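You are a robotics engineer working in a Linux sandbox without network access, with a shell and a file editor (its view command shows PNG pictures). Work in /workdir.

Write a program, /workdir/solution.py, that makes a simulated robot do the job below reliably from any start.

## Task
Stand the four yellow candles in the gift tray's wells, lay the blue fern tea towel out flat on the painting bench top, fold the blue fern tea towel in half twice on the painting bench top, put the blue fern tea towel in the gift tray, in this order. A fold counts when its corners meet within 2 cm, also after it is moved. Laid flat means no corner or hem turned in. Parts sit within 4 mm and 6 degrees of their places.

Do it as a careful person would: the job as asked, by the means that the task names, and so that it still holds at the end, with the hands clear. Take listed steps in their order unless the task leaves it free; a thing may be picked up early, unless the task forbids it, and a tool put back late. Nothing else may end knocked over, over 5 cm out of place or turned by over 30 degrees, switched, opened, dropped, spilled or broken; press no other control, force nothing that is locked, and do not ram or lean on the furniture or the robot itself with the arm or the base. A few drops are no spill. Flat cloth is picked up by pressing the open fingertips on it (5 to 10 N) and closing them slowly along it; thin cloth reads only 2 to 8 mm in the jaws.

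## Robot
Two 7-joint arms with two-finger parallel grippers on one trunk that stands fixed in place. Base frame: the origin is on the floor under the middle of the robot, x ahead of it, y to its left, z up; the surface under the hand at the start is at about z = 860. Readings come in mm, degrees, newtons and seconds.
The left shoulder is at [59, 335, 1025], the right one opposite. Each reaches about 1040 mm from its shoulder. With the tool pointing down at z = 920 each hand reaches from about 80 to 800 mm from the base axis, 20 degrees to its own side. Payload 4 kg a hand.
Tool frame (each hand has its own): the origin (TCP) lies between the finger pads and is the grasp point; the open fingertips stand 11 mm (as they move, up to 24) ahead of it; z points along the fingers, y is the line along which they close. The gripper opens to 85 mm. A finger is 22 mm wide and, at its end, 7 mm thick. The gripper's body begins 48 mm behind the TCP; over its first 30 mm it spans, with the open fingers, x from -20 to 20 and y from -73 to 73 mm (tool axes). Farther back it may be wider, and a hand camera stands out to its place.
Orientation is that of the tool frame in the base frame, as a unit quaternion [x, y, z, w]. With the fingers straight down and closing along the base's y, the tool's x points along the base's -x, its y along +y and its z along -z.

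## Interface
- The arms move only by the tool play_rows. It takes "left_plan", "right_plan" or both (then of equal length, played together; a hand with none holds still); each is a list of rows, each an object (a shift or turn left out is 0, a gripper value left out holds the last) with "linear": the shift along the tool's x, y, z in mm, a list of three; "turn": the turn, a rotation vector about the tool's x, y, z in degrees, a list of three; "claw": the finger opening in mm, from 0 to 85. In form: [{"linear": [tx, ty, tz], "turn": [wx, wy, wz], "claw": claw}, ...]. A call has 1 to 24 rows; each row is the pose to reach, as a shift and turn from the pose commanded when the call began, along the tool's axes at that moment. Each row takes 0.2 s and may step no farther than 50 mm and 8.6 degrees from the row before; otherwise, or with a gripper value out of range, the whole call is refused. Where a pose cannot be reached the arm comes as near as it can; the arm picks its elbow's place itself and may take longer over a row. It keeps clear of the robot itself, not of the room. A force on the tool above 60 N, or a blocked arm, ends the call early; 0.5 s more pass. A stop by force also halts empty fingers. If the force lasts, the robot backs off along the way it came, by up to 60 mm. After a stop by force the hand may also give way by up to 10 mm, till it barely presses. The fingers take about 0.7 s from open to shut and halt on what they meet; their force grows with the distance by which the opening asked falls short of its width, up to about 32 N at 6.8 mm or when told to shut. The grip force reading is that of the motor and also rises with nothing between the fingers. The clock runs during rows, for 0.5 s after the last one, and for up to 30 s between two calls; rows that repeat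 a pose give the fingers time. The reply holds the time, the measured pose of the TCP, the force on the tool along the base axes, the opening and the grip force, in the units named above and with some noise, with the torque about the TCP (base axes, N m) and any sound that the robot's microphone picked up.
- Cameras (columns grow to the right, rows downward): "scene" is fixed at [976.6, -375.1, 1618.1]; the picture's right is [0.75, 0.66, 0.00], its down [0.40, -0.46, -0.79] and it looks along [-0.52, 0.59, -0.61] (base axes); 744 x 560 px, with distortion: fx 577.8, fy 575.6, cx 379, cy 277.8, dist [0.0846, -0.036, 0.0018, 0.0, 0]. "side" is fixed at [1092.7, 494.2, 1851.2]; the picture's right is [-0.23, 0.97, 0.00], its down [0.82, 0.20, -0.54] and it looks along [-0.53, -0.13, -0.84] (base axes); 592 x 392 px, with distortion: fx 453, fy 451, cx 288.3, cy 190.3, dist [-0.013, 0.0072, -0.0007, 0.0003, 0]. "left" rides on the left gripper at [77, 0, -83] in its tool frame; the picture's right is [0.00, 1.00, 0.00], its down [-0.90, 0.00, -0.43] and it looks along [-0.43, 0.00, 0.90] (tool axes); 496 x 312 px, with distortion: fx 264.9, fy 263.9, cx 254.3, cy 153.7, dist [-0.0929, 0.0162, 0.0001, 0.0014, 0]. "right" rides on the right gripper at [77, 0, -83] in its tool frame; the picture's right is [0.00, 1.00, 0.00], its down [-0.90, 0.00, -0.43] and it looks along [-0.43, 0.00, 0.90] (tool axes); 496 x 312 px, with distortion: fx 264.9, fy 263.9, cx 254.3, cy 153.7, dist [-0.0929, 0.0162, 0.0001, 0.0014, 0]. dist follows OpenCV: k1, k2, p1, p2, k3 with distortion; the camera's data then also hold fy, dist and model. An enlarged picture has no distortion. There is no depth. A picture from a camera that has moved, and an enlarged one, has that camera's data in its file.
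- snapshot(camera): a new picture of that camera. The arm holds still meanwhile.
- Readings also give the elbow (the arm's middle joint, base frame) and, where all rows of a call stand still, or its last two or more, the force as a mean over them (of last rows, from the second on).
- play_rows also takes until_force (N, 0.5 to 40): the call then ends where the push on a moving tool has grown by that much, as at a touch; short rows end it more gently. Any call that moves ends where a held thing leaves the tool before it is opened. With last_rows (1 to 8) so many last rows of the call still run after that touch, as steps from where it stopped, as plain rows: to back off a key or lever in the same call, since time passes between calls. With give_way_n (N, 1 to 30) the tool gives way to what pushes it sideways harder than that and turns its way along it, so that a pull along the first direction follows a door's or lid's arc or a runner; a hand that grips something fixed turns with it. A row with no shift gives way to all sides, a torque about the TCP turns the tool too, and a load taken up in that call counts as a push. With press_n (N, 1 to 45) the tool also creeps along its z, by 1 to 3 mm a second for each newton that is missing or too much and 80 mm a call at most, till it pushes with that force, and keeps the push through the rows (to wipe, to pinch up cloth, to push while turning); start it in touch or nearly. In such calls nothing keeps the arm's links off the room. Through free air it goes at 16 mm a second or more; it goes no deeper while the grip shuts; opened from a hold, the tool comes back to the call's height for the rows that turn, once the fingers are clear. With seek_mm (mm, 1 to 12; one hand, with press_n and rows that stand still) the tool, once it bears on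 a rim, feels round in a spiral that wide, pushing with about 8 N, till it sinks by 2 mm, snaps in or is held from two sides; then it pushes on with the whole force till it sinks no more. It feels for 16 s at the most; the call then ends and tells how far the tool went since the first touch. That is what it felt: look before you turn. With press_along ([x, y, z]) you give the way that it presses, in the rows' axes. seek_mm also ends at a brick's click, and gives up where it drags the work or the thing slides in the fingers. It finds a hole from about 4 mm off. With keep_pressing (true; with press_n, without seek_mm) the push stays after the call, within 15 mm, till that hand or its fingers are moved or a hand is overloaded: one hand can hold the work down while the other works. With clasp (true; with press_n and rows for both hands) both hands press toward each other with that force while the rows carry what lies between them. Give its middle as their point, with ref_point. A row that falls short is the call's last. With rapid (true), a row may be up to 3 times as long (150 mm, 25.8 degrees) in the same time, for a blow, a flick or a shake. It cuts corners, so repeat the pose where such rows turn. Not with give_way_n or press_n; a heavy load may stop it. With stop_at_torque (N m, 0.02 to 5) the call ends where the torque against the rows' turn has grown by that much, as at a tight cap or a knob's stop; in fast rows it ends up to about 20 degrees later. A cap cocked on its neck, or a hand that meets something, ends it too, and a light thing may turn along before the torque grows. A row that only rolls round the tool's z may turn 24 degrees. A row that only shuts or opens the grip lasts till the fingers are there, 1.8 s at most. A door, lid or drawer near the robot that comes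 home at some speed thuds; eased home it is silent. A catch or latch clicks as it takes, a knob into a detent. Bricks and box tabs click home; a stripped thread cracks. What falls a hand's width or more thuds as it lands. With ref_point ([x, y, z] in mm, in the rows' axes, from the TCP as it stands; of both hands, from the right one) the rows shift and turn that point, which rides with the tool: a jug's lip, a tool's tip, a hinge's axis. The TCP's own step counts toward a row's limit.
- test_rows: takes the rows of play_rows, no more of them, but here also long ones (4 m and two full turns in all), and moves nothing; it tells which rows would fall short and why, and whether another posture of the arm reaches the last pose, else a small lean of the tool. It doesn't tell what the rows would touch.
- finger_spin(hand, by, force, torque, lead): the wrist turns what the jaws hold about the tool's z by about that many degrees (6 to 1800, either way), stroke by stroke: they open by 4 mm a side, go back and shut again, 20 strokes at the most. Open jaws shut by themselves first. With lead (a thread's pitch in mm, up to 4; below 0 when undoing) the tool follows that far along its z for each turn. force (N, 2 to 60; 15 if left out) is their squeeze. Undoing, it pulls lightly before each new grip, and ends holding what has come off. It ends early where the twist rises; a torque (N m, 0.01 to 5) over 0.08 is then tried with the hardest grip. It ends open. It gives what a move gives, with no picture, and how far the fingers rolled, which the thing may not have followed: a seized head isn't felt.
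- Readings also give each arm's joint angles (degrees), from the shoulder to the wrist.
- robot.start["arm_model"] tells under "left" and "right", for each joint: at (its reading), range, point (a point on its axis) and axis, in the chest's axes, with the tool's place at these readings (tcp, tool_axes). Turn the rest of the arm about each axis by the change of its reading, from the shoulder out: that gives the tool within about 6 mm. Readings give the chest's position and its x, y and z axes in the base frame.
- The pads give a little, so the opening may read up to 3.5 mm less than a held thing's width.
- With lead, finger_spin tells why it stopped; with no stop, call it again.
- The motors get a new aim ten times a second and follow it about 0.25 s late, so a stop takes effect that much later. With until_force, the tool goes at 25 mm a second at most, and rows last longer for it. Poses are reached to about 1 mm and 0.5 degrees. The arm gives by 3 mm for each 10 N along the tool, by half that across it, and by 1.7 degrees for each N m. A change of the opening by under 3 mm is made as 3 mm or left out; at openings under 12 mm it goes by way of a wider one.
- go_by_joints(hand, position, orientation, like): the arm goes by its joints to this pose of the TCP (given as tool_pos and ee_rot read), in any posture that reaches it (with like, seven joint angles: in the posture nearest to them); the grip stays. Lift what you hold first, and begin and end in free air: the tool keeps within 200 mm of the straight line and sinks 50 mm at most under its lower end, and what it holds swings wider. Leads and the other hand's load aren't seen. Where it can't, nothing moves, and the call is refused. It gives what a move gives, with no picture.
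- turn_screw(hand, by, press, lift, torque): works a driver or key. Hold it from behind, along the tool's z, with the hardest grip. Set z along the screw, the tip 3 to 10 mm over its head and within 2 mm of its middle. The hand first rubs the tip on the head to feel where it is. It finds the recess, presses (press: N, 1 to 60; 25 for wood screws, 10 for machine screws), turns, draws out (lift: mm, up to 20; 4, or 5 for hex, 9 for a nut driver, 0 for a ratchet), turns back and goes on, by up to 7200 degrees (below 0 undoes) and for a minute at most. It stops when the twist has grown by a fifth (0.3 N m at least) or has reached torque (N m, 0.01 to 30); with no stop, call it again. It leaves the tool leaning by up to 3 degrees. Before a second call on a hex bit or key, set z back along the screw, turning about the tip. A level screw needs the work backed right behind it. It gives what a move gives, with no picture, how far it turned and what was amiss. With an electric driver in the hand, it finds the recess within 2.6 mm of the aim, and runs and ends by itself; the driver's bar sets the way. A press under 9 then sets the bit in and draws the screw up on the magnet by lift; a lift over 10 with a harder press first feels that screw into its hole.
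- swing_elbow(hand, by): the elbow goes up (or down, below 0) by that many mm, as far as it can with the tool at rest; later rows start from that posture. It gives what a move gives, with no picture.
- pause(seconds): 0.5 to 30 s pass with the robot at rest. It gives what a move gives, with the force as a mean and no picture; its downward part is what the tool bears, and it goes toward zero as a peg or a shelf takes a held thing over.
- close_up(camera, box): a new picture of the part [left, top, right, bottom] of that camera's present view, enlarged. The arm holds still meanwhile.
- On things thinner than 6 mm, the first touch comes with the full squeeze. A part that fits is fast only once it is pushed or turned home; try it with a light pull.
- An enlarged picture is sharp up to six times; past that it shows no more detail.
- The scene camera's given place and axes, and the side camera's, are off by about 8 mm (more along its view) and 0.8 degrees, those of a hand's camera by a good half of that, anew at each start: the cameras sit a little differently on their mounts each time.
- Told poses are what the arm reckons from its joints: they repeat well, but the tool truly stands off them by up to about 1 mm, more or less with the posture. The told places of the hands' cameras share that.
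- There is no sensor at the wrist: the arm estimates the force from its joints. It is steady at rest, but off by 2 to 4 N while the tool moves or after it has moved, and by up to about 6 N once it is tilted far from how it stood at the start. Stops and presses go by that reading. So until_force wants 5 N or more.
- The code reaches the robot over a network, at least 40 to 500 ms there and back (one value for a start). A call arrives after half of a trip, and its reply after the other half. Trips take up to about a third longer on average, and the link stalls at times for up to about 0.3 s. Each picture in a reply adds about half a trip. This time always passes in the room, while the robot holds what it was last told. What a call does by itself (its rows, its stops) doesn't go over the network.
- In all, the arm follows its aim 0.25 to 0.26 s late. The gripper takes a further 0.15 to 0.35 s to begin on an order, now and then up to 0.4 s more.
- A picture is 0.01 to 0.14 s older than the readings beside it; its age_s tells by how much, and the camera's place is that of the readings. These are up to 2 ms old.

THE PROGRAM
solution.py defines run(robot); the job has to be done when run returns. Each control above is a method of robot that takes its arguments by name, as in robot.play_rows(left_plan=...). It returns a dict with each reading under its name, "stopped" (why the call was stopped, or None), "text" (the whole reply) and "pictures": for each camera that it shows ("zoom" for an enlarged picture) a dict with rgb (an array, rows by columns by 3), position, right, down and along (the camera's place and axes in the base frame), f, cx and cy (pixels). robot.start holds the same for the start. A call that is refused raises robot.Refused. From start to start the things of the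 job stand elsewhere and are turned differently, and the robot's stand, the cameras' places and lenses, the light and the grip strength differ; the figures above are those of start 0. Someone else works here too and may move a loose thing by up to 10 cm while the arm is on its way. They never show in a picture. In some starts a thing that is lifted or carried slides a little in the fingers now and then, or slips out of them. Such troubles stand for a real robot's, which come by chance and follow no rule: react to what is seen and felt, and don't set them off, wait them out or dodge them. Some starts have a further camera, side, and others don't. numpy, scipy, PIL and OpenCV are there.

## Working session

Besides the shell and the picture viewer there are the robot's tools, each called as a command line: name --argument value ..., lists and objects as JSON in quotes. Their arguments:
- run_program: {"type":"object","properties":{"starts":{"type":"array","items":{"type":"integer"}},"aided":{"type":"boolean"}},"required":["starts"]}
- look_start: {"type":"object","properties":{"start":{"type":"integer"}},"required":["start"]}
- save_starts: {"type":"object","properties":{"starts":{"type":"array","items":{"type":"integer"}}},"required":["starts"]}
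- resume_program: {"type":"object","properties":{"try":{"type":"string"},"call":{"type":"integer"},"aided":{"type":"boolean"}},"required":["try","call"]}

Start 0 reads:
t: 0.0
left_tool_pos: [356.5, 410.0, 1201.2]
left_ee_rot: [0.001, 1.0, 0.0, 0.001]
left_force: [0.0, 0.0, 0.0]
left_moment: [0.0, 0.0, 0.0]
left_finger_gap: 85.1
left_grasp_force: 0.0
left_joint angles: [-7.4, -0.4, 7.9, 78.3, 0.0, 101.9, -164.5]
left_elbow: [58.2, 334.9, 1446.0]
right_tool_pos: [459.9, 8.0, 1141.5]
right_ee_rot: [0.0, 1.0, 0.001, 0.0]
right_force: [0.0, 0.0, 0.0]
right_moment: [0.0, 0.0, 0.0]
right_finger_gap: 85.1
right_grasp_force: 0.1
right_joint angles: [40.4, 30.8, 0.8, 47.3, -0.4, 101.8, 140.2]
right_elbow: [228.2, -194.2, 1386.0]
chest position: [0.1, 0.2, 1024.7]
chest axes: [[1.0, 0.0, 0.0], [0.0, 1.0, 0.0], [0.0, 0.0, 1.0]]
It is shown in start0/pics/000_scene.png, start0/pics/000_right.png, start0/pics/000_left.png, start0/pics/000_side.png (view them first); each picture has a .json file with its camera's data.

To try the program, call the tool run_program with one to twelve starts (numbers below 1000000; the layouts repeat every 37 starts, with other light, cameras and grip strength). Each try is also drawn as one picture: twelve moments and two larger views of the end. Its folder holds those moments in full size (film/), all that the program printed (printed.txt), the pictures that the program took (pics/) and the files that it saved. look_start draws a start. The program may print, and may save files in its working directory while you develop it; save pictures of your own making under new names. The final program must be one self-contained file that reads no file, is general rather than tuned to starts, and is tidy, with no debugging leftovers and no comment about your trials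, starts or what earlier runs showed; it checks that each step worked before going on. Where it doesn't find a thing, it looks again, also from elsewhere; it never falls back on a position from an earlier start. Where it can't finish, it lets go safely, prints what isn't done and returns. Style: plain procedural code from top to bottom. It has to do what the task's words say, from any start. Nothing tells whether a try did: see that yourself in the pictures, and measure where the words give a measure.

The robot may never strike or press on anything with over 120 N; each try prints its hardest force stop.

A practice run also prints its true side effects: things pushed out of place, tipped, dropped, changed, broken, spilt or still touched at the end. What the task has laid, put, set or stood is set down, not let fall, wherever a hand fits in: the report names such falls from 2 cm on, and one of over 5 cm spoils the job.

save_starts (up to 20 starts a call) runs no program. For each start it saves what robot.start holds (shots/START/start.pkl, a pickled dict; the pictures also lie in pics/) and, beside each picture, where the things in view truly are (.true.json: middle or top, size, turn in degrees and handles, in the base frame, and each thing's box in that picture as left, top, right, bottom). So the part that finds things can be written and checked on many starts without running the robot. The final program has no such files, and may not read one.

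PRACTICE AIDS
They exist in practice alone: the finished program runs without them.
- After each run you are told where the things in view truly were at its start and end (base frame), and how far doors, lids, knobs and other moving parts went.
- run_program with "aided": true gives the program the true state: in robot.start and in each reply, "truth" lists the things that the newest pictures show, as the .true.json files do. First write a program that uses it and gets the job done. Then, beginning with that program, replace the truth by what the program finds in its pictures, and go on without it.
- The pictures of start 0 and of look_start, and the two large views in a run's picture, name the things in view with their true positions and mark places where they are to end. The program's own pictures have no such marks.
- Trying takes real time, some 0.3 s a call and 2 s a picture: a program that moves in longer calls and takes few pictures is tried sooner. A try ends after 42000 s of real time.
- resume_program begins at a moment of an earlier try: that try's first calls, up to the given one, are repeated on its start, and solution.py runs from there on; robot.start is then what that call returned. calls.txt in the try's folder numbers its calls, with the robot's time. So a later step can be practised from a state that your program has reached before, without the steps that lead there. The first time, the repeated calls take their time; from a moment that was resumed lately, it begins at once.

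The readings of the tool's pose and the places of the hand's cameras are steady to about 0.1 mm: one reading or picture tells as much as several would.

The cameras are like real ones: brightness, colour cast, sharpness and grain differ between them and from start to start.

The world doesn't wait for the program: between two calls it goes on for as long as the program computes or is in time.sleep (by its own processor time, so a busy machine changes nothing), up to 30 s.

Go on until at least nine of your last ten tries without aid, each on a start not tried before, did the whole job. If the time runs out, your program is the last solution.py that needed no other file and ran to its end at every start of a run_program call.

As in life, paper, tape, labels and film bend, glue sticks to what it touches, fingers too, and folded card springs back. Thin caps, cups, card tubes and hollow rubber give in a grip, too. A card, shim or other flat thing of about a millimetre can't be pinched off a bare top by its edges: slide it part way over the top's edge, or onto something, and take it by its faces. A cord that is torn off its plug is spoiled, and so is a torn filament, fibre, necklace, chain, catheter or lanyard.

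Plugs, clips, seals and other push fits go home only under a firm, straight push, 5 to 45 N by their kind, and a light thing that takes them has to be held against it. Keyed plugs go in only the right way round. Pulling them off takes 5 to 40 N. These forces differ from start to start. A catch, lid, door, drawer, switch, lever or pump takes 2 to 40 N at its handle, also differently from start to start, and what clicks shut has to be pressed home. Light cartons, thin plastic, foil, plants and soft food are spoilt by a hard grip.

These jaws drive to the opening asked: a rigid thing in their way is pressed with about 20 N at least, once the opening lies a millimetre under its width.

```bash
cd /workdir; ls -laR . | head -60; nproc; free -g; python3 -c "import sys,numpy,scipy,cv2,PIL;print(sys.version,numpy.__version__,scipy.__version__,cv2.__version__,PIL.__version__)"
```

```text
.:
total 16
drwxr-xr-x  4 agent agent 4096 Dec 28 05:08 .
drwxr-xr-x 22 root  root  4096 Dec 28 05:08 ..
drwxr-xr-x  2 agent agent 4096 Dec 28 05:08 pics
drwxr-xr-x  3 agent agent 4096 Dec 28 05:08 start0

./pics:
total 8
drwxr-xr-x 2 agent agent 4096 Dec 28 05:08 .
drwxr-xr-x 4 agent agent 4096 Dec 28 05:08 ..

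./start0:
total 12
drwxr-xr-x 3 agent agent 4096 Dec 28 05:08 .
drwxr-xr-x 4 agent agent 4096 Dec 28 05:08 ..
drwxr-xr-x 2 agent agent 4096 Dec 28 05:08 pics

./start0/pics:
total 1392
drwxr-xr-x 2 agent agent   4096 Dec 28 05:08 .
drwxr-xr-x 3 agent agent   4096 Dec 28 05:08 ..
-rw-r--r-- 1 agent agent    267 Jan  1  1970 000_left.json
-rw-r--r-- 1 agent agent 245796 Jan  1  1970 000_left.png
-rw-r--r-- 1 agent agent    270 Jan  1  1970 000_right.json
-rw-r--r-- 1 agent agent 184275 Jan  1  1970 000_right.png
-rw-r--r-- 1 agent agent    269 Jan  1  1970 000_scene.json
-rw-r--r-- 1 agent agent 591632 Jan  1  1970 000_scene.png
-rw-r--r-- 1 agent agent    273 Jan  1  1970 000_side.json
-rw-r--r-- 1 agent agent 369613 Jan  1  1970 000_side.png
2
               total        used        free      shared  buff/cache   available
Mem:               3           0           3           0           0           3
Swap:              0           0           0
3.13.15 (main, Aug  5 2026, 12:25:43) [GCC 15.3.0] 2.3.5 1.16.1 4.12.0 12.3.0
```

View /workdir/start0/pics/000_scene.png

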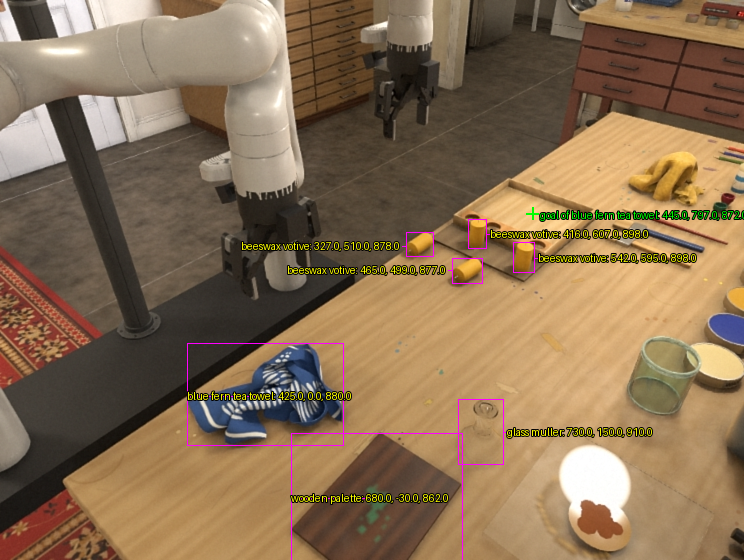

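View /workdir/start0/pics/000_right.png

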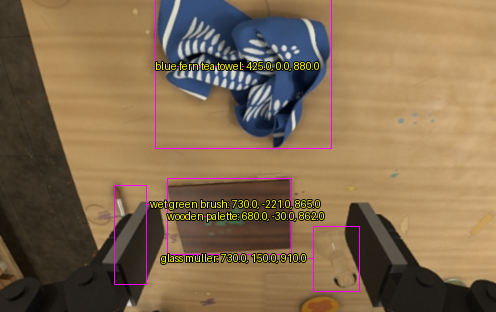

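View /workdir/start0/pics/000_left.png

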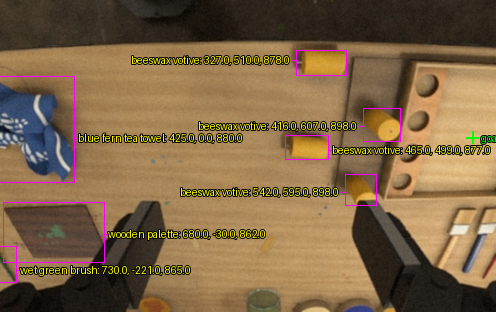

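View /workdir/start0/pics/000_side.png

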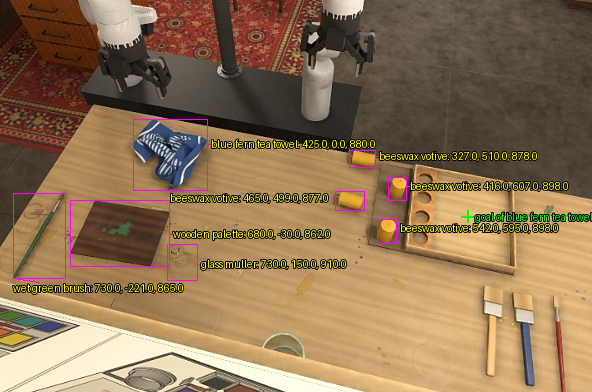

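save_starts --starts '[0,1,2,3,4,5,6,7,8,9,10,11,12,13,14,15,16,17,18,19]'

```text
shots/0: start.pkl, pics/000_scene.true.json, pics/000_right.true.json, pics/000_left.true.json, pics/000_side.true.json
shots/1: start.pkl, pics/000_scene.true.json, pics/000_right.true.json, pics/000_left.true.json, pics/000_side.true.json
shots/2: start.pkl, pics/000_scene.true.json, pics/000_right.true.json, pics/000_left.true.json, pics/000_side.true.json
shots/3: start.pkl, pics/000_scene.true.json, pics/000_right.true.json, pics/000_left.true.json, pics/000_side.true.json
shots/4: start.pkl, pics/000_scene.true.json, pics/000_right.true.json, pics/000_left.true.json, pics/000_side.true.json
shots/5: start.pkl, pics/000_scene.true.json, pics/000_right.true.json, pics/000_left.true.json, pics/000_side.true.json
shots/6: start.pkl, pics/000_scene.true.json, pics/000_right.true.json, pics/000_left.true.json, pics/000_side.true.json
shots/7: start.pkl, pics/000_scene.true.json, pics/000_right.true.json, pics/000_left.true.json, pics/000_side.true.json
shots/8: start.pkl, pics/000_scene.true.json, pics/000_right.true.json, pics/000_left.true.json, pics/000_side.true.json
shots/9: start.pkl, pics/000_scene.true.json, pics/000_right.true.json, pics/000_left.true.json, pics/000_side.true.json
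shots/10: start.pkl, pics/000_scene.true.json, pics/000_right.true.json, pics/000_left.true.json, pics/000_side.true.json
shots/11: start.pkl, pics/000_scene.true.json, pics/000_right.true.json, pics/000_left.true.json, pics/000_side.true.json
shots/12: start.pkl, pics/000_scene.true.json, pics/000_right.true.json, pics/000_left.true.json, pics/000_side.true.json
shots/13: start.pkl, pics/000_scene.true.json, pics/000_right.true.json, pics/000_left.true.json, pics/000_side.true.json
shots/14: start.pkl, pics/000_scene.true.json, pics/000_right.true.json, pics/000_left.true.json, pics/000_side.true.json
shots/15: start.pkl, pics/000_scene.true.json, pics/000_right.true.json, pics/000_left.true.json, pics/000_side.true.json
shots/16: start.pkl, pics/000_scene.true.json, pics/000_right.true.json, pics/000_left.true.json, pics/000_side.true.json
shots/17: start.pkl, pics/000_scene.true.json, pics/000_right.true.json, pics/000_left.true.json, pics/000_side.true.json
shots/18: start.pkl, pics/000_scene.true.json, pics/000_right.true.json, pics/000_left.true.json, pics/000_side.true.json
shots/19: start.pkl, pics/000_scene.true.json, pics/000_right.true.json, pics/000_left.true.json, pics/000_side.true.json
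```

```bash
cd /workdir; cat start0/pics/*.json; ls -R . | head -80
```

```text
{"position": [277.7, 409.1, 1285.7], "right": [0.001, 1.0, -0.0021], "down": [0.9019, -0.0, 0.432], "along": [0.432, -0.0023, -0.9019], "f": 264.9, "cx": 254.3, "cy": 153.7, "fy": 263.9, "dist": [-0.0929, 0.0162, 0.0001, 0.0014, 0], "model": "radial", "age_s": 0.041}{"position": [383.4, 7.4, 1224.4], "right": [-0.0007, 1.0, -0.0008], "down": [0.9024, 0.001, 0.4309], "along": [0.4309, -0.0003, -0.9024], "f": 264.9, "cx": 254.3, "cy": 153.7, "fy": 263.9, "dist": [-0.0929, 0.0162, 0.0001, 0.0014, 0], "model": "radial", "age_s": 0.036}{"position": [976.6, -375.1, 1618.1], "right": [0.7502, 0.6612, 0.0], "down": [0.404, -0.4585, -0.7916], "along": [-0.5234, 0.5939, -0.6111], "f": 577.8, "cx": 379.0, "cy": 277.8, "fy": 575.6, "dist": [0.0846, -0.036, 0.0018, 0.0, 0], "model": "radial", "age_s": 0.093}{"position": [1092.7, 494.2, 1851.2], "right": [-0.2346, 0.9721, 0.0], "down": [0.8163, 0.197, -0.543], "along": [-0.5279, -0.1274, -0.8397], "f": 453.0, "cx": 288.3, "cy": 190.3, "fy": 451.0, "dist": [-0.013, 0.0072, -0.0007, 0.0003, 0], "model": "radial", "age_s": 0.078}.:
pics
shots
start0

./pics:

./shots:
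0
1
10
11
12
13
14
15
16
17
18
19
2
3
4
5
6
7
8
9

./shots/0:
pics
start.pkl

./shots/0/pics:
000_left.json
000_left.png
000_left.true.json
000_right.json
000_right.png
000_right.true.json
000_scene.json
000_scene.png
000_scene.true.json
000_side.json
000_side.png
000_side.true.json

./shots/1:
pics
start.pkl

./shots/1/pics:
000_left.json
000_left.png
000_left.true.json
000_right.json
000_right.png
000_right.true.json
000_scene.json
000_scene.png
000_scene.true.json
000_side.json
000_side.png
000_side.true.json

./shots/10:
pics
start.pkl

./shots/10/pics:
000_left.json
000_left.png
000_left.true.json
000_right.json
000_right.png
000_right.true.json
000_scene.json
000_scene.png
000_scene.true.json
000_side.json
```

save_starts --starts '[20,21,22,23,24,25,26,27,28,29,30,31,32,33,34,35,36]'

```text
shots/20: start.pkl, pics/000_scene.true.json, pics/000_right.true.json, pics/000_left.true.json, pics/000_side.true.json
shots/21: start.pkl, pics/000_scene.true.json, pics/000_right.true.json, pics/000_left.true.json, pics/000_side.true.json
shots/22: start.pkl, pics/000_scene.true.json, pics/000_right.true.json, pics/000_left.true.json, pics/000_side.true.json
shots/23: start.pkl, pics/000_scene.true.json, pics/000_right.true.json, pics/000_left.true.json, pics/000_side.true.json
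shots/24: start.pkl, pics/000_scene.true.json, pics/000_right.true.json, pics/000_left.true.json, pics/000_side.true.json
shots/25: start.pkl, pics/000_scene.true.json, pics/000_right.true.json, pics/000_left.true.json, pics/000_side.true.json
shots/26: start.pkl, pics/000_scene.true.json, pics/000_right.true.json, pics/000_left.true.json, pics/000_side.true.json
shots/27: start.pkl, pics/000_scene.true.json, pics/000_right.true.json, pics/000_left.true.json, pics/000_side.true.json
shots/28: start.pkl, pics/000_scene.true.json, pics/000_right.true.json, pics/000_left.true.json, pics/000_side.true.json
shots/29: start.pkl, pics/000_scene.true.json, pics/000_right.true.json, pics/000_left.true.json, pics/000_side.true.json
shots/30: start.pkl, pics/000_scene.true.json, pics/000_right.true.json, pics/000_left.true.json, pics/000_side.true.json
shots/31: start.pkl, pics/000_scene.true.json, pics/000_right.true.json, pics/000_left.true.json, pics/000_side.true.json
shots/32: start.pkl, pics/000_scene.true.json, pics/000_right.true.json, pics/000_left.true.json, pics/000_side.true.json
shots/33: start.pkl, pics/000_scene.true.json, pics/000_right.true.json, pics/000_left.true.json, pics/000_side.true.json
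shots/34: start.pkl, pics/000_scene.true.json, pics/000_right.true.json, pics/000_left.true.json, pics/000_side.true.json
shots/35: start.pkl, pics/000_scene.true.json, pics/000_right.true.json, pics/000_left.true.json, pics/000_side.true.json
shots/36: start.pkl, pics/000_scene.true.json, pics/000_right.true.json, pics/000_left.true.json, pics/000_side.true.json
```

```bash
cd /workdir; cat shots/0/pics/000_side.true.json; echo; cat shots/0/pics/000_left.true.json; echo; python3 -c "
import pickle
s=pickle.load(open('shots/0/start.pkl','rb'))
for k,v in s.items():
    if k=='pictures':
        for c,p in v.items():
            print(c,{a:(b if a!='rgb' else b.shape) for a,b in p.items()})
    else: print(k,repr(v))
"
```

```text
{"time_s": 0.0, "things": [{"name": "beeswax votive", "centre": [327.0, 510.0, 878.0], "size": [35.0, 35.0, 60.0], "yaw": 180.0, "tilt": 90, "foot_top_z": [854.0, 901.0], "box": [349, 150, 375, 167]}, {"name": "beeswax votive", "centre": [416.0, 607.0, 898.0], "size": [35.0, 35.0, 60.0], "yaw": -109.0, "tilt": 0, "foot_top_z": [868.0, 928.0], "box": [388, 177, 406, 200]}, {"name": "beeswax votive", "centre": [465.0, 499.0, 877.0], "size": [35.0, 35.0, 60.0], "yaw": -6.0, "tilt": 90, "foot_top_z": [854.0, 901.0], "box": [335, 191, 364, 210]}, {"name": "beeswax votive", "centre": [542.0, 595.0, 898.0], "size": [35.0, 35.0, 60.0], "yaw": -90.0, "tilt": 0, "foot_top_z": [868.0, 928.0], "box": [377, 219, 396, 243]}, {"name": "blue fern tea towel", "centre": [425.0, 0.0, 880.0], "corners": [[314.0, -100.0, 863.0], [441.0, -101.0, 862.0], [541.0, 36.0, 868.0], [373.0, 88.0, 888.0]], "top_z": 922.0, "own_corners": [[314.0, -100.0, 863.0], [456.0, -58.0, 861.0], [541.0, 36.0, 868.0], [397.0, 70.0, 861.0]], "lies_open": 0.3, "box": [133, 119, 207, 190]},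 {"name": "painting bench top", "top": [740.0, 650.0, 860.0], "size": [1880.0, 860.0], "yaw": -90.0}, {"name": "gift tray", "top": [445.0, 797.0, 872.0], "size": [186.0, 234.0], "yaw": -90.0}, {"name": "wooden palette", "centre": [680.0, -30.0, 862.0], "size": [200.0, 150.0, 5.0], "yaw": -86.0, "tilt": 0, "foot_top_z": [860.0, 865.0], "box": [70, 200, 169, 266]}, {"name": "glass muller", "centre": [730.0, 150.0, 910.0], "size": [68.0, 68.0, 100.0], "yaw": 90.0, "tilt": 0, "foot_top_z": [860.0, 960.0], "box": [167, 244, 197, 280]}, {"name": "wet green brush", "centre": [730.0, -221.0, 865.0], "size": [10.0, 240.0, 10.0], "yaw": -89.0, "tilt": 9, "foot_top_z": [859.0, 870.0], "box": [13, 193, 65, 278]}]}
{"time_s": 0.0, "things": [{"name": "beeswax votive", "centre": [327.0, 510.0, 878.0], "size": [35.0, 35.0, 60.0], "yaw": 180.0, "tilt": 90, "foot_top_z": [854.0, 901.0], "box": [296, 50, 346, 75]}, {"name": "beeswax votive", "centre": [416.0, 607.0, 898.0], "size": [35.0, 35.0, 60.0], "yaw": -109.0, "tilt": 0, "foot_top_z": [868.0, 928.0], "box": [363, 108, 400, 141]}, {"name": "beeswax votive", "centre": [465.0, 499.0, 877.0], "size": [35.0, 35.0, 60.0], "yaw": -6.0, "tilt": 90, "foot_top_z": [854.0, 901.0], "box": [285, 135, 328, 159]}, {"name": "beeswax votive", "centre": [542.0, 595.0, 898.0], "size": [35.0, 35.0, 60.0], "yaw": -90.0, "tilt": 0, "foot_top_z": [868.0, 928.0], "box": [345, 174, 376, 205]}, {"name": "blue fern tea towel", "centre": [425.0, 0.0, 880.0], "corners": [[314.0, -100.0, 863.0], [441.0, -101.0, 862.0], [541.0, 36.0, 868.0], [373.0, 88.0, 888.0]], "top_z": 922.0, "own_corners": [[314.0, -100.0, 863.0], [456.0, -58.0, 861.0], [541.0, 36.0, 868.0], [397.0, 70.0, 861.0]], "lies_open": 0.3, "box": [-7, 76, 74, 182]}, {"name": "painting bench top", "top":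 [740.0, 650.0, 860.0], "size": [1880.0, 860.0], "yaw": -90.0}, {"name": "gift tray", "top": [445.0, 797.0, 872.0], "size": [186.0, 234.0], "yaw": -90.0}, {"name": "wooden palette", "centre": [680.0, -30.0, 862.0], "size": [200.0, 150.0, 5.0], "yaw": -86.0, "tilt": 0, "foot_top_z": [860.0, 865.0], "box": [3, 202, 104, 262]}, {"name": "glass muller", "centre": [730.0, 150.0, 910.0], "size": [68.0, 68.0, 100.0], "yaw": 90.0, "tilt": 0, "foot_top_z": [860.0, 960.0]}, {"name": "wet green brush", "centre": [730.0, -221.0, 865.0], "size": [10.0, 240.0, 10.0], "yaw": -89.0, "tilt": 9, "foot_top_z": [859.0, 870.0], "box": [-5, 246, 16, 282]}]}
stopped None
text 't: 0.0\nleft_tool_pos: [356.5, 410.0, 1201.2]\nleft_ee_rot: [0.001, 1.0, 0.0, 0.001]\nleft_force: [0.0, 0.0, 0.0]\nleft_moment: [0.0, 0.0, 0.0]\nleft_finger_gap: 85.1\nleft_grasp_force: 0.0\nleft_joint angles: [-7.4, -0.4, 7.9, 78.3, 0.0, 101.9, -164.5]\nleft_elbow: [58.2, 334.9, 1446.0]\nright_tool_pos: [459.9, 8.0, 1141.5]\nright_ee_rot: [0.0, 1.0, 0.001, 0.0]\nright_force: [0.0, 0.0, 0.0]\nright_moment: [0.0, 0.0, 0.0]\nright_finger_gap: 85.1\nright_grasp_force: 0.1\nright_joint angles: [40.4, 30.8, 0.8, 47.3, -0.4, 101.8, 140.2]\nright_elbow: [228.2, -194.2, 1386.0]\nchest position: [0.1, 0.2, 1024.7]\nchest axes: [[1.0, 0.0, 0.0], [0.0, 1.0, 0.0], [0.0, 0.0, 1.0]]'
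t 0.0
left_tool_pos [356.5, 410.0, 1201.2]
left_ee_rot [0.001, 1.0, 0.0, 0.001]
left_force [0.0, 0.0, 0.0]
left_moment [0.0, 0.0, 0.0]
left_finger_gap 85.1
left_grasp_force 0.0
left_joint angles [-7.4, -0.4, 7.9, 78.3, 0.0, 101.9, -164.5]
left_elbow [58.2, 334.9, 1446.0]
right_tool_pos [459.9, 8.0, 1141.5]
right_ee_rot [0.0, 1.0, 0.001, 0.0]
right_force [0.0, 0.0, 0.0]
right_moment [0.0, 0.0, 0.0]
right_finger_gap 85.1
right_grasp_force 0.1
right_joint angles [40.4, 30.8, 0.8, 47.3, -0.4, 101.8, 140.2]
right_elbow [228.2, -194.2, 1386.0]
chest position [0.1, 0.2, 1024.7]
chest axes [[1.0, 0.0, 0.0], [0.0, 1.0, 0.0], [0.0, 0.0, 1.0]]
scene {'position': array([ 976.6, -375.1, 1618.1]), 'right': array([0.7502, 0.6612, 0.    ]), 'down': array([ 0.404 , -0.4585, -0.7916]), 'along': array([-0.5234,  0.5939, -0.6111]), 'f': 577.8, 'cx': 379.0, 'cy': 277.8, 'fy': 575.6, 'dist': array([ 0.0846, -0.036 ,  0.0018,  0.    ,  0.    ]), 'model': 'radial', 'age_s': 0.093, 'rgb': (560, 744, 3)}
right {'position': array([ 383.4,    7.4, 1224.4]), 'right': array([-7.e-04,  1.e+00, -8.e-04]), 'down': array([0.9024, 0.001 , 0.4309]), 'along': array([ 4.309e-01, -3.000e-04, -9.024e-01]), 'f': 264.9, 'cx': 254.3, 'cy': 153.7, 'fy': 263.9, 'dist': array([-0.0929,  0.0162,  0.0001,  0.0014,  0.    ]), 'model': 'radial', 'age_s': 0.036, 'rgb': (312, 496, 3)}
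left {'position': array([ 277.7,  409.1, 1285.7]), 'right': array([ 0.001 ,  1.    , -0.0021]), 'down': array([ 0.9019, -0.    ,  0.432 ]), 'along': array([ 0.432 , -0.0023, -0.9019]), 'f': 264.9, 'cx': 254.3, 'cy': 153.7, 'fy': 263.9, 'dist': array([-0.0929,  0.0162,  0.0001,  0.0014,  0.    ]), 'model': 'radial', 'age_s': 0.041, 'rgb': (312, 496, 3)}
side {'position': array([1092.7,  494.2, 1851.2]), 'right': array([-0.2346,  0.9721,  0.    ]), 'down': array([ 0.8163,  0.197 , -0.543 ]), 'along': array([-0.5279, -0.1274, -0.8397]), 'f': 453.0, 'cx': 288.3, 'cy': 190.3, 'fy': 451.0, 'dist': array([-0.013 ,  0.0072, -0.0007,  0.0003,  0.    ]), 'model': 'radial', 'age_s': 0.078, 'rgb': (392, 592, 3)}
arm_model {'left': {'at': [-7.42, -0.35, 7.93, 78.35, -0.02, 101.89, -164.55], 'range': [[-175.0, 175.0], [-126.0, 126.0], [-175.0, 175.0], [2.0, 145.0], [-175.0, 175.0], [-117.0, 117.0], [-175.0, 175.0]], 'point': [[60.0, 330.0, -128.4], [59.3, 335.3, 0.0], [57.2, 341.5, 210.4], [57.6, 335.2, 420.8], [255.9, 383.0, 464.1], [355.8, 410.3, 486.1], [356.3, 410.0, 318.7]], 'axis': [[0.0, 0.0, -1.0], [-0.1292, 0.9916, 0.0], [-0.0061, -0.0008, 1.0], [-0.2648, 0.9643, -0.0009], [0.9432, 0.2592, 0.2079], [-0.2647, 0.9643, -0.0012], [0.0022, -0.0007, -1.0]], 'slides': [False, False, False, False, False, False, False], 'tcp': [356.6, 410.0, 176.6], 'tool_axes': [[-1.0, 0.0018, -0.0022], [0.0018, 1.0, -0.0007], [0.0022, -0.0007, -1.0]]}, 'right': {'at': [40.41, 30.79, 0.81, 47.29, -0.43, 101.84, 140.18], 'range': [[-175.0, 175.0], [-126.0, 126.0], [-175.0, 175.0], [2.0, 145.0], [-175.0, 175.0], [-117.0, 117.0], [-175.0, 175.0]], 'point': [[60.0, -330.0, -128.4], [63.5, -334.1, 0.0], [149.6, -269.1, 180.7], [227.6, -194.4, 361.4], [380.2, -58.9, 404.4], [459.7, 7.5, 426.3], [459.7, 7.8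, 258.8]], 'axis': [[0.0, 0.0, 1.0], [-0.6483, 0.7614, 0.0], [-0.3898, -0.3319, -0.859], [-0.639, 0.7692, -0.0072], [-0.7517, -0.6264, -0.2065], [-0.6402, 0.7682, 0.0002], [-0.0009, -0.0009, 1.0]], 'slides': [False, False, False, False, False, False, False], 'tcp': [459.8, 8.0, 116.8], 'tool_axes': [[-1.0, 0.0002, -0.0009], [0.0002, 1.0, 0.0009], [0.0009, 0.0009, -1.0]]}}
```

```bash
cd /workdir; mkdir -p dev view; cat > dev/summ.py <<'E'
import json,pickle,glob,numpy as np
for s in range(37):
    st=pickle.load(open(f'shots/{s}/start.pkl','rb'))
    th={}
    for f in glob.glob(f'shots/{s}/pics/*.true.json'):
        for t in json.load(open(f))['things']:
            k=(t['name'],tuple(t.get('centre',t.get('top'))))
            th[k]=t
    print('---',s,list(st['pictures']),'L',st['left_tool_pos'],'R',st['right_tool_pos'],'chest',st['chest position'])
    for k,t in sorted(th.items()):
        t={a:b for a,b in t.items() if a not in('box','name','corners')}
        print('   ',k[0],' '.join(f'{a}={b}' for a,b in t.items()).replace('.0',''))
E
python3 dev/summ.py > dev/summ.txt; head -150 dev/summ.txt
```

```text
--- 0 ['scene', 'right', 'left', 'side'] L [356.5, 410.0, 1201.2] R [459.9, 8.0, 1141.5] chest [0.1, 0.2, 1024.7]
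    beeswax votive centre=[327, 510, 878] size=[35, 35, 60] yaw=180 tilt=90 foot_top_z=[854, 901]
    beeswax votive centre=[416, 607, 898] size=[35, 35, 60] yaw=-109 tilt=0 foot_top_z=[868, 928]
    beeswax votive centre=[465, 499, 877] size=[35, 35, 60] yaw=-6 tilt=90 foot_top_z=[854, 901]
    beeswax votive centre=[542, 595, 898] size=[35, 35, 60] yaw=-90 tilt=0 foot_top_z=[868, 928]
    blue fern tea towel centre=[425, 0, 880] top_z=922 own_corners=[[314, -100, 863], [456, -58, 861], [541, 36, 868], [397, 70, 861]] lies_open=0.3
    gift tray top=[445, 797, 872] size=[186, 234] yaw=-90
    glass muller centre=[730, 150, 910] size=[68, 68, 100] yaw=90 tilt=0 foot_top_z=[860, 960]
    painting bench top top=[740, 650, 860] size=[1880, 860] yaw=-90
    wet green brush centre=[730, -221, 865] size=[10, 240, 10] yaw=-89 tilt=9 foot_top_z=[859, 870]
    wooden palette centre=[680, -30, 862] size=[200, 150, 5] yaw=-86 tilt=0 foot_top_z=[860, 865]
--- 1 ['scene', 'right', 'left', 'side'] L [372.9, -49.0, 1204.2] R [351.4, -414.4, 1185.3] chest [0.1, -0.0, 1024.6]
    beeswax votive centre=[398, -155, 898] size=[35, 35, 60] yaw=-90 tilt=0 foot_top_z=[868, 928]
    beeswax votive centre=[461, -189, 898] size=[35, 35, 60] yaw=91 tilt=0 foot_top_z=[868, 928]
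    beeswax votive centre=[528, -155, 898] size=[35, 35, 60] yaw=-90 tilt=0 foot_top_z=[868, 928]
    beeswax votive centre=[598, -247, 877] size=[35, 35, 60] yaw=6 tilt=90 foot_top_z=[854, 901]
    blue fern tea towel centre=[489, -724, 879] top_z=924 own_corners=[[371, -814, 862], [522, -774, 861], [620, -722, 861], [423, -663, 863]] lies_open=0.32
    gift parts board centre=[495, -20, 864] size=[340, 250, 8] yaw=-90 tilt=0 foot_top_z=[860, 868]
    gift tray centre=[495, 20, 881] size=[250, 244, 26] yaw=-90 tilt=0 foot_top_z=[868, 894]
    gift tray top=[495, 47, 872] size=[186, 234] yaw=-90
    painting bench top top=[790, -100, 860] size=[1880, 860] yaw=-90
--- 2 ['scene', 'right', 'left', 'side'] L [341.7, 157.6, 1208.5] R [426.7, -171.5, 1085.8] chest [-0.1, 0.1, 1024.9]
    beeswax votive centre=[383, 139, 898] size=[35, 35, 60] yaw=178 tilt=0 foot_top_z=[868, 928]
    beeswax votive centre=[492, 53, 877] size=[35, 35, 60] yaw=-6 tilt=90 foot_top_z=[852, 902]
    beeswax votive centre=[557, 63, 877] size=[35, 35, 60] yaw=-3 tilt=90 foot_top_z=[857, 897]
    beeswax votive centre=[672, 128, 877] size=[35, 35, 60] yaw=-94 tilt=90 foot_top_z=[857, 897]
    blue fern tea towel centre=[481, -418, 877] top_z=916 own_corners=[[375, -457, 878], [505, -483, 861], [632, -387, 878], [429, -333, 861]] lies_open=0.31
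    gift parts board centre=[495, 280, 864] size=[340, 250, 8] yaw=-90 tilt=0 foot_top_z=[860, 868]
    gift tray centre=[495, 320, 881] size=[250, 244, 26] yaw=-90 tilt=0 foot_top_z=[868, 894]
    gift tray top=[495, 347, 872] size=[186, 234] yaw=-90
    glass muller centre=[780, -300, 910] size=[68, 68, 100] yaw=90 tilt=0 foot_top_z=[860, 960]
    painting bench top top=[790, 200, 860] size=[1880, 860] yaw=-90
--- 3 ['scene', 'right', 'left', 'side'] L [389.5, 449.0, 1128.2] R [375.7, -392.3, 1186.7] chest [0.0, -0.0, 1024.8]
    beeswax votive centre=[424, -195, 877] size=[35, 35, 60] yaw=179 tilt=90 foot_top_z=[857, 897]
    beeswax votive centre=[484, -117, 898] size=[35, 35, 60] yaw=124 tilt=0 foot_top_z=[868, 928]
    beeswax votive centre=[577, -105, 898] size=[35, 35, 60] yaw=-90 tilt=0 foot_top_z=[868, 928]
    beeswax votive centre=[720, -121, 877] size=[35, 35, 60] yaw=87 tilt=90 foot_top_z=[857, 897]
    blue fern tea towel centre=[535, -701, 879] top_z=915 own_corners=[[470, -791, 865], [549, -733, 861], [615, -731, 862], [501, -623, 861]] lies_open=0.26
    gift tray top=[545, 97, 872] size=[186, 234] yaw=-90
    painting bench top top=[840, -50, 860] size=[1880, 860] yaw=-90
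    yellow t-shirt centre=[742, 470, 892] top_z=971 own_corners=[[686, 432, 861], [726, 453, 861], [822, 422, 865], [703, 561, 861]] lies_open=0.23 neck=[818, 517, 869]
--- 4 ['scene', 'right', 'left', 'side'] L [408.3, 476.0, 1139.8] R [373.2, 45.9, 1085.7] chest [-0.0, 0.2, 1024.8]
    beeswax votive centre=[410, 633, 898] size=[35, 35, 60] yaw=-95 tilt=0 foot_top_z=[868, 928]
    beeswax votive centre=[462, 645, 898] size=[35, 35, 60] yaw=-90 tilt=0 foot_top_z=[868, 928]
    beeswax votive centre=[527, 645, 898] size=[35, 35, 60] yaw=-90 tilt=0 foot_top_z=[868, 928]
    beeswax votive centre=[586, 552, 878] size=[35, 35, 60] yaw=-179 tilt=90 foot_top_z=[853, 902]
    blue fern tea towel centre=[498, 73, 876] top_z=913 own_corners=[[380, -13, 863], [539, 14, 861], [640, 82, 861], [456, 198, 861]] lies_open=0.36
    gift parts board centre=[495, 780, 864] size=[340, 250, 8] yaw=-90 tilt=0 foot_top_z=[860, 868]
    gift tray centre=[495, 820, 881] size=[250, 244, 26] yaw=-90 tilt=0 foot_top_z=[868, 894]
    gift tray top=[495, 847, 872] size=[186, 234] yaw=-90
    painting bench top top=[790, 700, 860] size=[1880, 860] yaw=-90
    wooden palette centre=[730, 20, 862] size=[200, 150, 5] yaw=-86 tilt=0 foot_top_z=[860, 865]
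--- 5 ['scene', 'right', 'left', 'side'] L [344.4, 149.9, 1203.6] R [440.6, -133.2, 1129.8] chest [-0.1, -0.2, 1024.9]
    beeswax votive centre=[479, 179, 898] size=[35, 35, 60] yaw=120 tilt=0 foot_top_z=[868, 928]
    beeswax votive centre=[562, 195, 898] size=[35, 35, 60] yaw=-90 tilt=0 foot_top_z=[868, 928]
    beeswax votive centre=[575, 100, 877] size=[35, 35, 60] yaw=-176 tilt=90 foot_top_z=[857, 897]
    beeswax votive centre=[655, 187, 898] size=[35, 35, 60] yaw=-18 tilt=0 foot_top_z=[868, 928]
    blue fern tea towel centre=[581, -353, 876] top_z=918 own_corners=[[459, -447, 863], [607, -407, 861], [716, -371, 863], [573, -252, 861]] lies_open=0.33
    gift tray top=[595, 397, 872] size=[186, 234] yaw=-90
    painting bench top top=[890, 250, 860] size=[1880, 860] yaw=-90
--- 6 ['scene', 'right', 'left', 'side'] L [416.7, 193.6, 1163.5] R [351.9, -133.2, 1159.5] chest [0.0, 0.0, 1024.7]
    beeswax votive centre=[409, 206, 898] size=[35, 35, 60] yaw=77 tilt=0 foot_top_z=[868, 928]
    beeswax votive centre=[445, 101, 877] size=[35, 35, 60] yaw=-3 tilt=90 foot_top_z=[857, 897]
    beeswax votive centre=[527, 195, 898] size=[35, 35, 60] yaw=-90 tilt=0 foot_top_z=[868, 928]
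    beeswax votive centre=[586, 167, 898] size=[35, 35, 60] yaw=-23 tilt=0 foot_top_z=[868, 928]
    blue fern tea towel centre=[483, -358, 877] top_z=910 own_corners=[[435, -466, 873], [530, -433, 861], [603, -359, 864], [471, -297, 862]] lies_open=0.31
    gift parts board centre=[495, 330, 864] size=[340, 250, 8] yaw=-90 tilt=0 foot_top_z=[860, 868]
    gift tray centre=[495, 370, 881] size=[250, 244, 26] yaw=-90 tilt=0 foot_top_z=[868, 894]
    gift tray top=[495, 397, 872] size=[186, 234] yaw=-90
    painting bench top top=[790, 250, 860] size=[1880, 860] yaw=-90
--- 7 ['scene', 'right', 'left', 'side'] L [414.5, 199.2, 1157.9] R [434.0, -151.9, 1137.2] chest [-0.1, 0.0, 1024.9]
    beeswax votive centre=[498, 145, 898] size=[35, 35, 60] yaw=-90 tilt=0 foot_top_z=[868, 928]
    beeswax votive centre=[573, 56, 877] size=[35, 35, 60] yaw=179 tilt=90 foot_top_z=[857, 897]
    beeswax votive centre=[627, 145, 898] size=[35, 35, 60] yaw=-90 tilt=0 foot_top_z=[868, 928]
    beeswax votive centre=[709, 160, 898] size=[35, 35, 60] yaw=-91 tilt=0 foot_top_z=[868, 928]
    blue fern tea towel centre=[577, -419, 877] top_z=918 own_corners=[[519, -523, 879], [602, -489, 861], [725, -375, 861], [550, -344, 861]] lies_open=0.34
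    gift parts board centre=[595, 280, 864] size=[340, 250, 8] yaw=-90 tilt=0 foot_top_z=[860, 868]
    gift tray centre=[595, 320, 881] size=[250, 244, 26] yaw=-90 tilt=0 foot_top_z=[868, 894]
    gift tray top=[595, 347, 872] size=[186, 234] yaw=-90
    painting bench top top=[890, 200, 860] size=[1880, 860] yaw=-90
--- 8 ['scene', 'right', 'left', 'side'] L [416.0, 195.9, 1107.5] R [412.7, -202.5, 1134.5] chest [-0.1, -0.1, 1024.8]
    beeswax votive centre=[524, 128, 898] size=[35, 35, 60] yaw=101 tilt=0 foot_top_z=[868, 928]
    beeswax votive centre=[586, 136, 898] size=[35, 35, 60] yaw=-40 tilt=0 foot_top_z=[868, 928]
    beeswax votive centre=[708, 50, 877] size=[35, 35, 60] yaw=3 tilt=90 foot_top_z=[854, 901]
    beeswax votive centre=[714, 154, 898] size=[35, 35, 60] yaw=-85 tilt=0 foot_top_z=[868, 928]
    blue fern tea towel centre=[592, -386, 876] top_z=910 own_corners=[[543, -487, 875], [620, -446, 861], [735, -353, 861], [503, -295, 866]] lies_open=0.33
    gift parts board centre=[595, 280, 864] size=[340, 250, 8] yaw=-90 tilt=0 foot_top_z=[860, 868]
    gift tray centre=[595, 320, 881] size=[250, 244, 26] yaw=-90 tilt=0 foot_top_z=[868, 894]
    gift tray top=[595, 347, 872] size=[186, 234] yaw=-90
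    painting bench top top=[890, 200, 860] size=[1880, 860] yaw=-90
--- 9 ['scene', 'right', 'left', 'side'] L [385.0, 251.8, 1168.2] R [437.1, -143.5, 1085.5] chest [0.0, 0.1, 1024.7]
    beeswax votive centre=[424, 162, 877] size=[35, 35, 60] yaw=178 tilt=90 foot_top_z=[857, 897]
    beeswax votive centre=[512, 245, 898] size=[35, 35, 60] yaw=-90 tilt=0 foot_top_z=[868, 928]
    beeswax votive centre=[567, 218, 898] size=[35, 35, 60] yaw=88 tilt=0 foot_top_z=[868, 928]
    beeswax votive centre=[642, 245, 898] size=[35, 35, 60] yaw=-90 tilt=0 foot_top_z=[868, 928]
    blue fern tea towel centre=[542, -302, 879] top_z=919 own_corners=[[477, -402, 868], [574, -371, 861], [679, -315, 861], [514, -212, 861]] lies_open=0.28
    gift parts board centre=[545, 380, 864] size=[340, 250, 8] yaw=-90 tilt=0 foot_top_z=[860, 868]
    gift tray centre=[545, 420, 881] size=[250, 244, 26] yaw=-90 tilt=0 foot_top_z=[868, 894]
    gift tray top=[545, 447, 872] size=[186, 234] yaw=-90
    glass muller centre=[830, -200, 910] size=[68, 68, 100] yaw=90 tilt=0 foot_top_z=[860, 960]
    painting bench top top=[840, 300, 860] size=[1880, 860] yaw=-90
--- 10 ['scene', 'right', 'left', 'side'] L [361.0, 104.9, 1164.9] R [328.4, -183.7, 1211.6] chest [-0.0, 0.1, 1024.7]
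    beeswax votive centre=[408, 8, 877] size=[35, 35, 60] yaw=-1 tilt=90 foot_top_z=[857, 897]
    beeswax votive centre=[466, 66, 898] size=[35, 35, 60] yaw=-141 tilt=0 foot_top_z=[868, 928]
    beeswax votive centre=[527, 95, 898] size=[35, 35, 60] yaw=-90 tilt=0 foot_top_z=[868, 928]
    beeswax votive centre=[592, 95, 898] size=[35, 35, 60] yaw=-90 tilt=0 foot_top_z=[868, 928]
    blue fern tea towel centre=[487, -431, 877] top_z=914 own_corners=[[428, -523, 866], [523, -492, 861], [631, -399, 861], [481, -359, 861]] lies_open=0.33
    gift parts board centre=[495, 230, 864] size=[340, 250, 8] yaw=-90 tilt=0 foot_top_z=[860, 868]
    gift tray centre=[495, 270, 881] size=[250, 244, 26] yaw=-90 tilt=0 foot_top_z=[868, 894]
    gift tray top=[495, 297, 872] size=[186, 234] yaw=-90
    painting bench top top=[790, 150, 860] size=[1880, 860] yaw=-90
--- 11 ['scene', 'right', 'left', 'side'] L [271.0, 609.1, 1188.9] R [362.4, -100.7, 1193.0] chest [0.2, 0.1, 1024.8]
    beeswax votive centre=[372, 247, 898] size=[35, 35, 60] yaw=-161 tilt=0 foot_top_z=[868, 928]
    beeswax votive centre=[471, 216, 898] size=[35, 35, 60] yaw=8 tilt=0 foot_top_z=[868, 928]
    beeswax votive centre=[527, 245, 898] size=[35, 35, 60] yaw=-90 tilt=0 foot_top_z=[868, 928]
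    beeswax votive centre=[604, 261, 898] size=[35, 35, 60] yaw=-19 tilt=0 foot_top_z=[868, 928]
    blue fern tea towel centre=[477, -299, 876] top_z=907 own_corners=[[419, -406, 866], [500, -359, 861], [611, -290, 881], [441, -179, 861]] lies_open=0.34
    gift tray centre=[495, 420, 881] size=[250, 244, 26] yaw=-90 tilt=0 foot_top_z=[868, 894]
    gift tray top=[495, 447, 872] size=[186, 234] yaw=-90
    painting bench top top=[790, 300, 860] size=[1880, 860] yaw=-90
--- 12 ['scene', 'right', 'left', 'side'] L [386.2, 249.7, 1154.8] R [366.8, -82.4, 1192.6] chest [0.3, -0.0, 1024.9]
    beeswax votive centre=[344, 106, 877] size=[35, 35, 60] yaw=178 tilt=90 foot_top_z=[854, 901]
    beeswax votive centre=[413, 195, 898] size=[35, 35, 60] yaw=-90 tilt=0 foot_top_z=[868, 928]
    beeswax votive centre=[486, 203, 898] size=[35, 35, 60] yaw=73 tilt=0 foot_top_z=[868, 928]
    beeswax votive centre=[542, 195, 898] size=[35, 35, 60] yaw=-90 tilt=0 foot_top_z=[868, 928]
    blue fern tea towel centre=[431, -315, 880] top_z=926 own_corners=[[344, -421, 876], [461, -345, 861], [552, -277, 882], [366, -240, 861]] lies_open=0.28
    gift parts board centre=[445, 330, 864] size=[340, 250, 8] yaw=-90 tilt=0 foot_top_z=[860, 868]
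    gift tray centre=[445, 370, 881] size=[250, 244, 26] yaw=-90 tilt=0 foot_top_z=[868, 894]
    gift tray top=[445, 397, 872] size=[186, 234] yaw=-90
    painting bench top top=[740, 250, 860] size=[1880, 860] yaw=-90
--- 13 ['scene', 'right', 'left', 'side'] L [432.3, 156.7, 1140.7] R [349.6, -139.6, 1190.2] chest [-0.1, -0.0, 1024.8]
    beeswax votive centre=[439, 132, 898] size=[35, 35, 60] yaw=-32 tilt=0 foot_top_z=[868, 928]
    beeswax votive centre=[512, 145, 898] size=[35, 35, 60] yaw=-90 tilt=0 foot_top_z=[868, 928]
    beeswax votive centre=[577, 145, 898] size=[35, 35, 60] yaw=-90 tilt=0 foot_top_z=[868, 928]
    beeswax votive centre=[655, 118, 898] size=[35, 35, 60] yaw=36 tilt=0 foot_top_z=[868, 928]
    blue fern tea towel centre=[542, -433, 876] top_z=909 own_corners=[[451, -536, 861], [580, -509, 861], [700, -405, 873], [531, -373, 862]] lies_open=0.34
    gift parts board centre=[545, 280, 864] size=[340, 250, 8] yaw=-90 tilt=0 foot_top_z=[860, 868]
    gift tray centre=[545, 320, 881] size=[250, 244, 26] yaw=-90 tilt=0 foot_top_z=[868, 894]
    gift tray top=[545, 347, 872] size=[186, 234] yaw=-90
    painting bench top top=[840, 200, 860] size=[1880, 860] yaw=-90
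--- 14 ['scene', 'right', 'left', 'side'] L [355.5, 292.2, 1174.6] R [372.3, -53.5, 1190.1] chest [0.1, -0.1, 1025.0]
    beeswax votive centre=[426, 263, 898] size=[35, 35, 60] yaw=-74 tilt=0 foot_top_z=[868, 928]
    beeswax votive centre=[513, 295, 898] size=[35, 35, 60] yaw=-90 tilt=0 foot_top_z=[868, 928]
    beeswax votive centre=[601, 275, 898] size=[35, 35, 60] yaw=70 tilt=0 foot_top_z=[868, 928]
    beeswax votive centre=[674, 209, 878] size=[35, 35, 60] yaw=8 tilt=90 foot_top_z=[853, 902]
    blue fern tea towel centre=[543, -297, 877] top_z=919 own_corners=[[414, -369, 862], [553, -341, 861], [688, -284, 861], [467, -211, 861]] lies_open=0.34
    gift parts board centre=[545, 430, 864] size=[340, 250, 8] yaw=-90 tilt=0 foot_top_z=[860, 868]
    gift tray centre=[545, 470, 881] size=[250, 244, 26] yaw=-90 tilt=0 foot_top_z=[868, 894]
    gift tray top=[545, 497, 872] size=[186, 234] yaw=-90
    painting bench top top=[840, 350, 860] size=[1880, 860] yaw=-90
```

```bash
cd /workdir; cat > dev/mont.py <<'E'
import sys,cv2,numpy as np
def mont(ims,cols,w=None):
    ims=[cv2.imread(i) if isinstance(i,str) else i for i in ims]
    if w: ims=[cv2.resize(i,(w,int(i.shape[0]*w/i.shape[1])),interpolation=cv2.INTER_AREA if w<i.shape[1] else cv2.INTER_CUBIC) for i in ims]
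    H=max(i.shape[0] for i in ims);W=max(i.shape[1] for i in ims)
    rows=(len(ims)+cols-1)//cols
    o=np.zeros((rows*H,cols*W,3),np.uint8)
    for k,i in enumerate(ims):
        o[k//cols*H:k//cols*H+i.shape[0],k%cols*W:k%cols*W+i.shape[1]]=i
    return o
if __name__=='__main__':
    out,cols,w=sys.argv[1],int(sys.argv[2]),int(sys.argv[3])
    ims=[]
    for f in sys.argv[4:]:
        i=cv2.imread(f)
        if w: i=cv2.resize(i,(w,int(i.shape[0]*w/i.shape[1])),interpolation=cv2.INTER_AREA if w<i.shape[1] else cv2.INTER_CUBIC)
        lab='/'.join([p for p in f.split('/') if p!='pics'][-2:])[-28:]
        cv2.putText(i,lab,(3,14),0,0.45,(0,0,0),3);cv2.putText(i,lab,(3,14),0,0.45,(0,255,255),1)
        ims.append(i)
    cv2.imwrite(out,mont(ims,cols))
E
python3 dev/mont.py view/a.png 3 600 $(for s in 1 2 3 4 5 6 7 8 9; do echo shots/$s/pics/000_scene.png; done)
```

```text
(no output)
```

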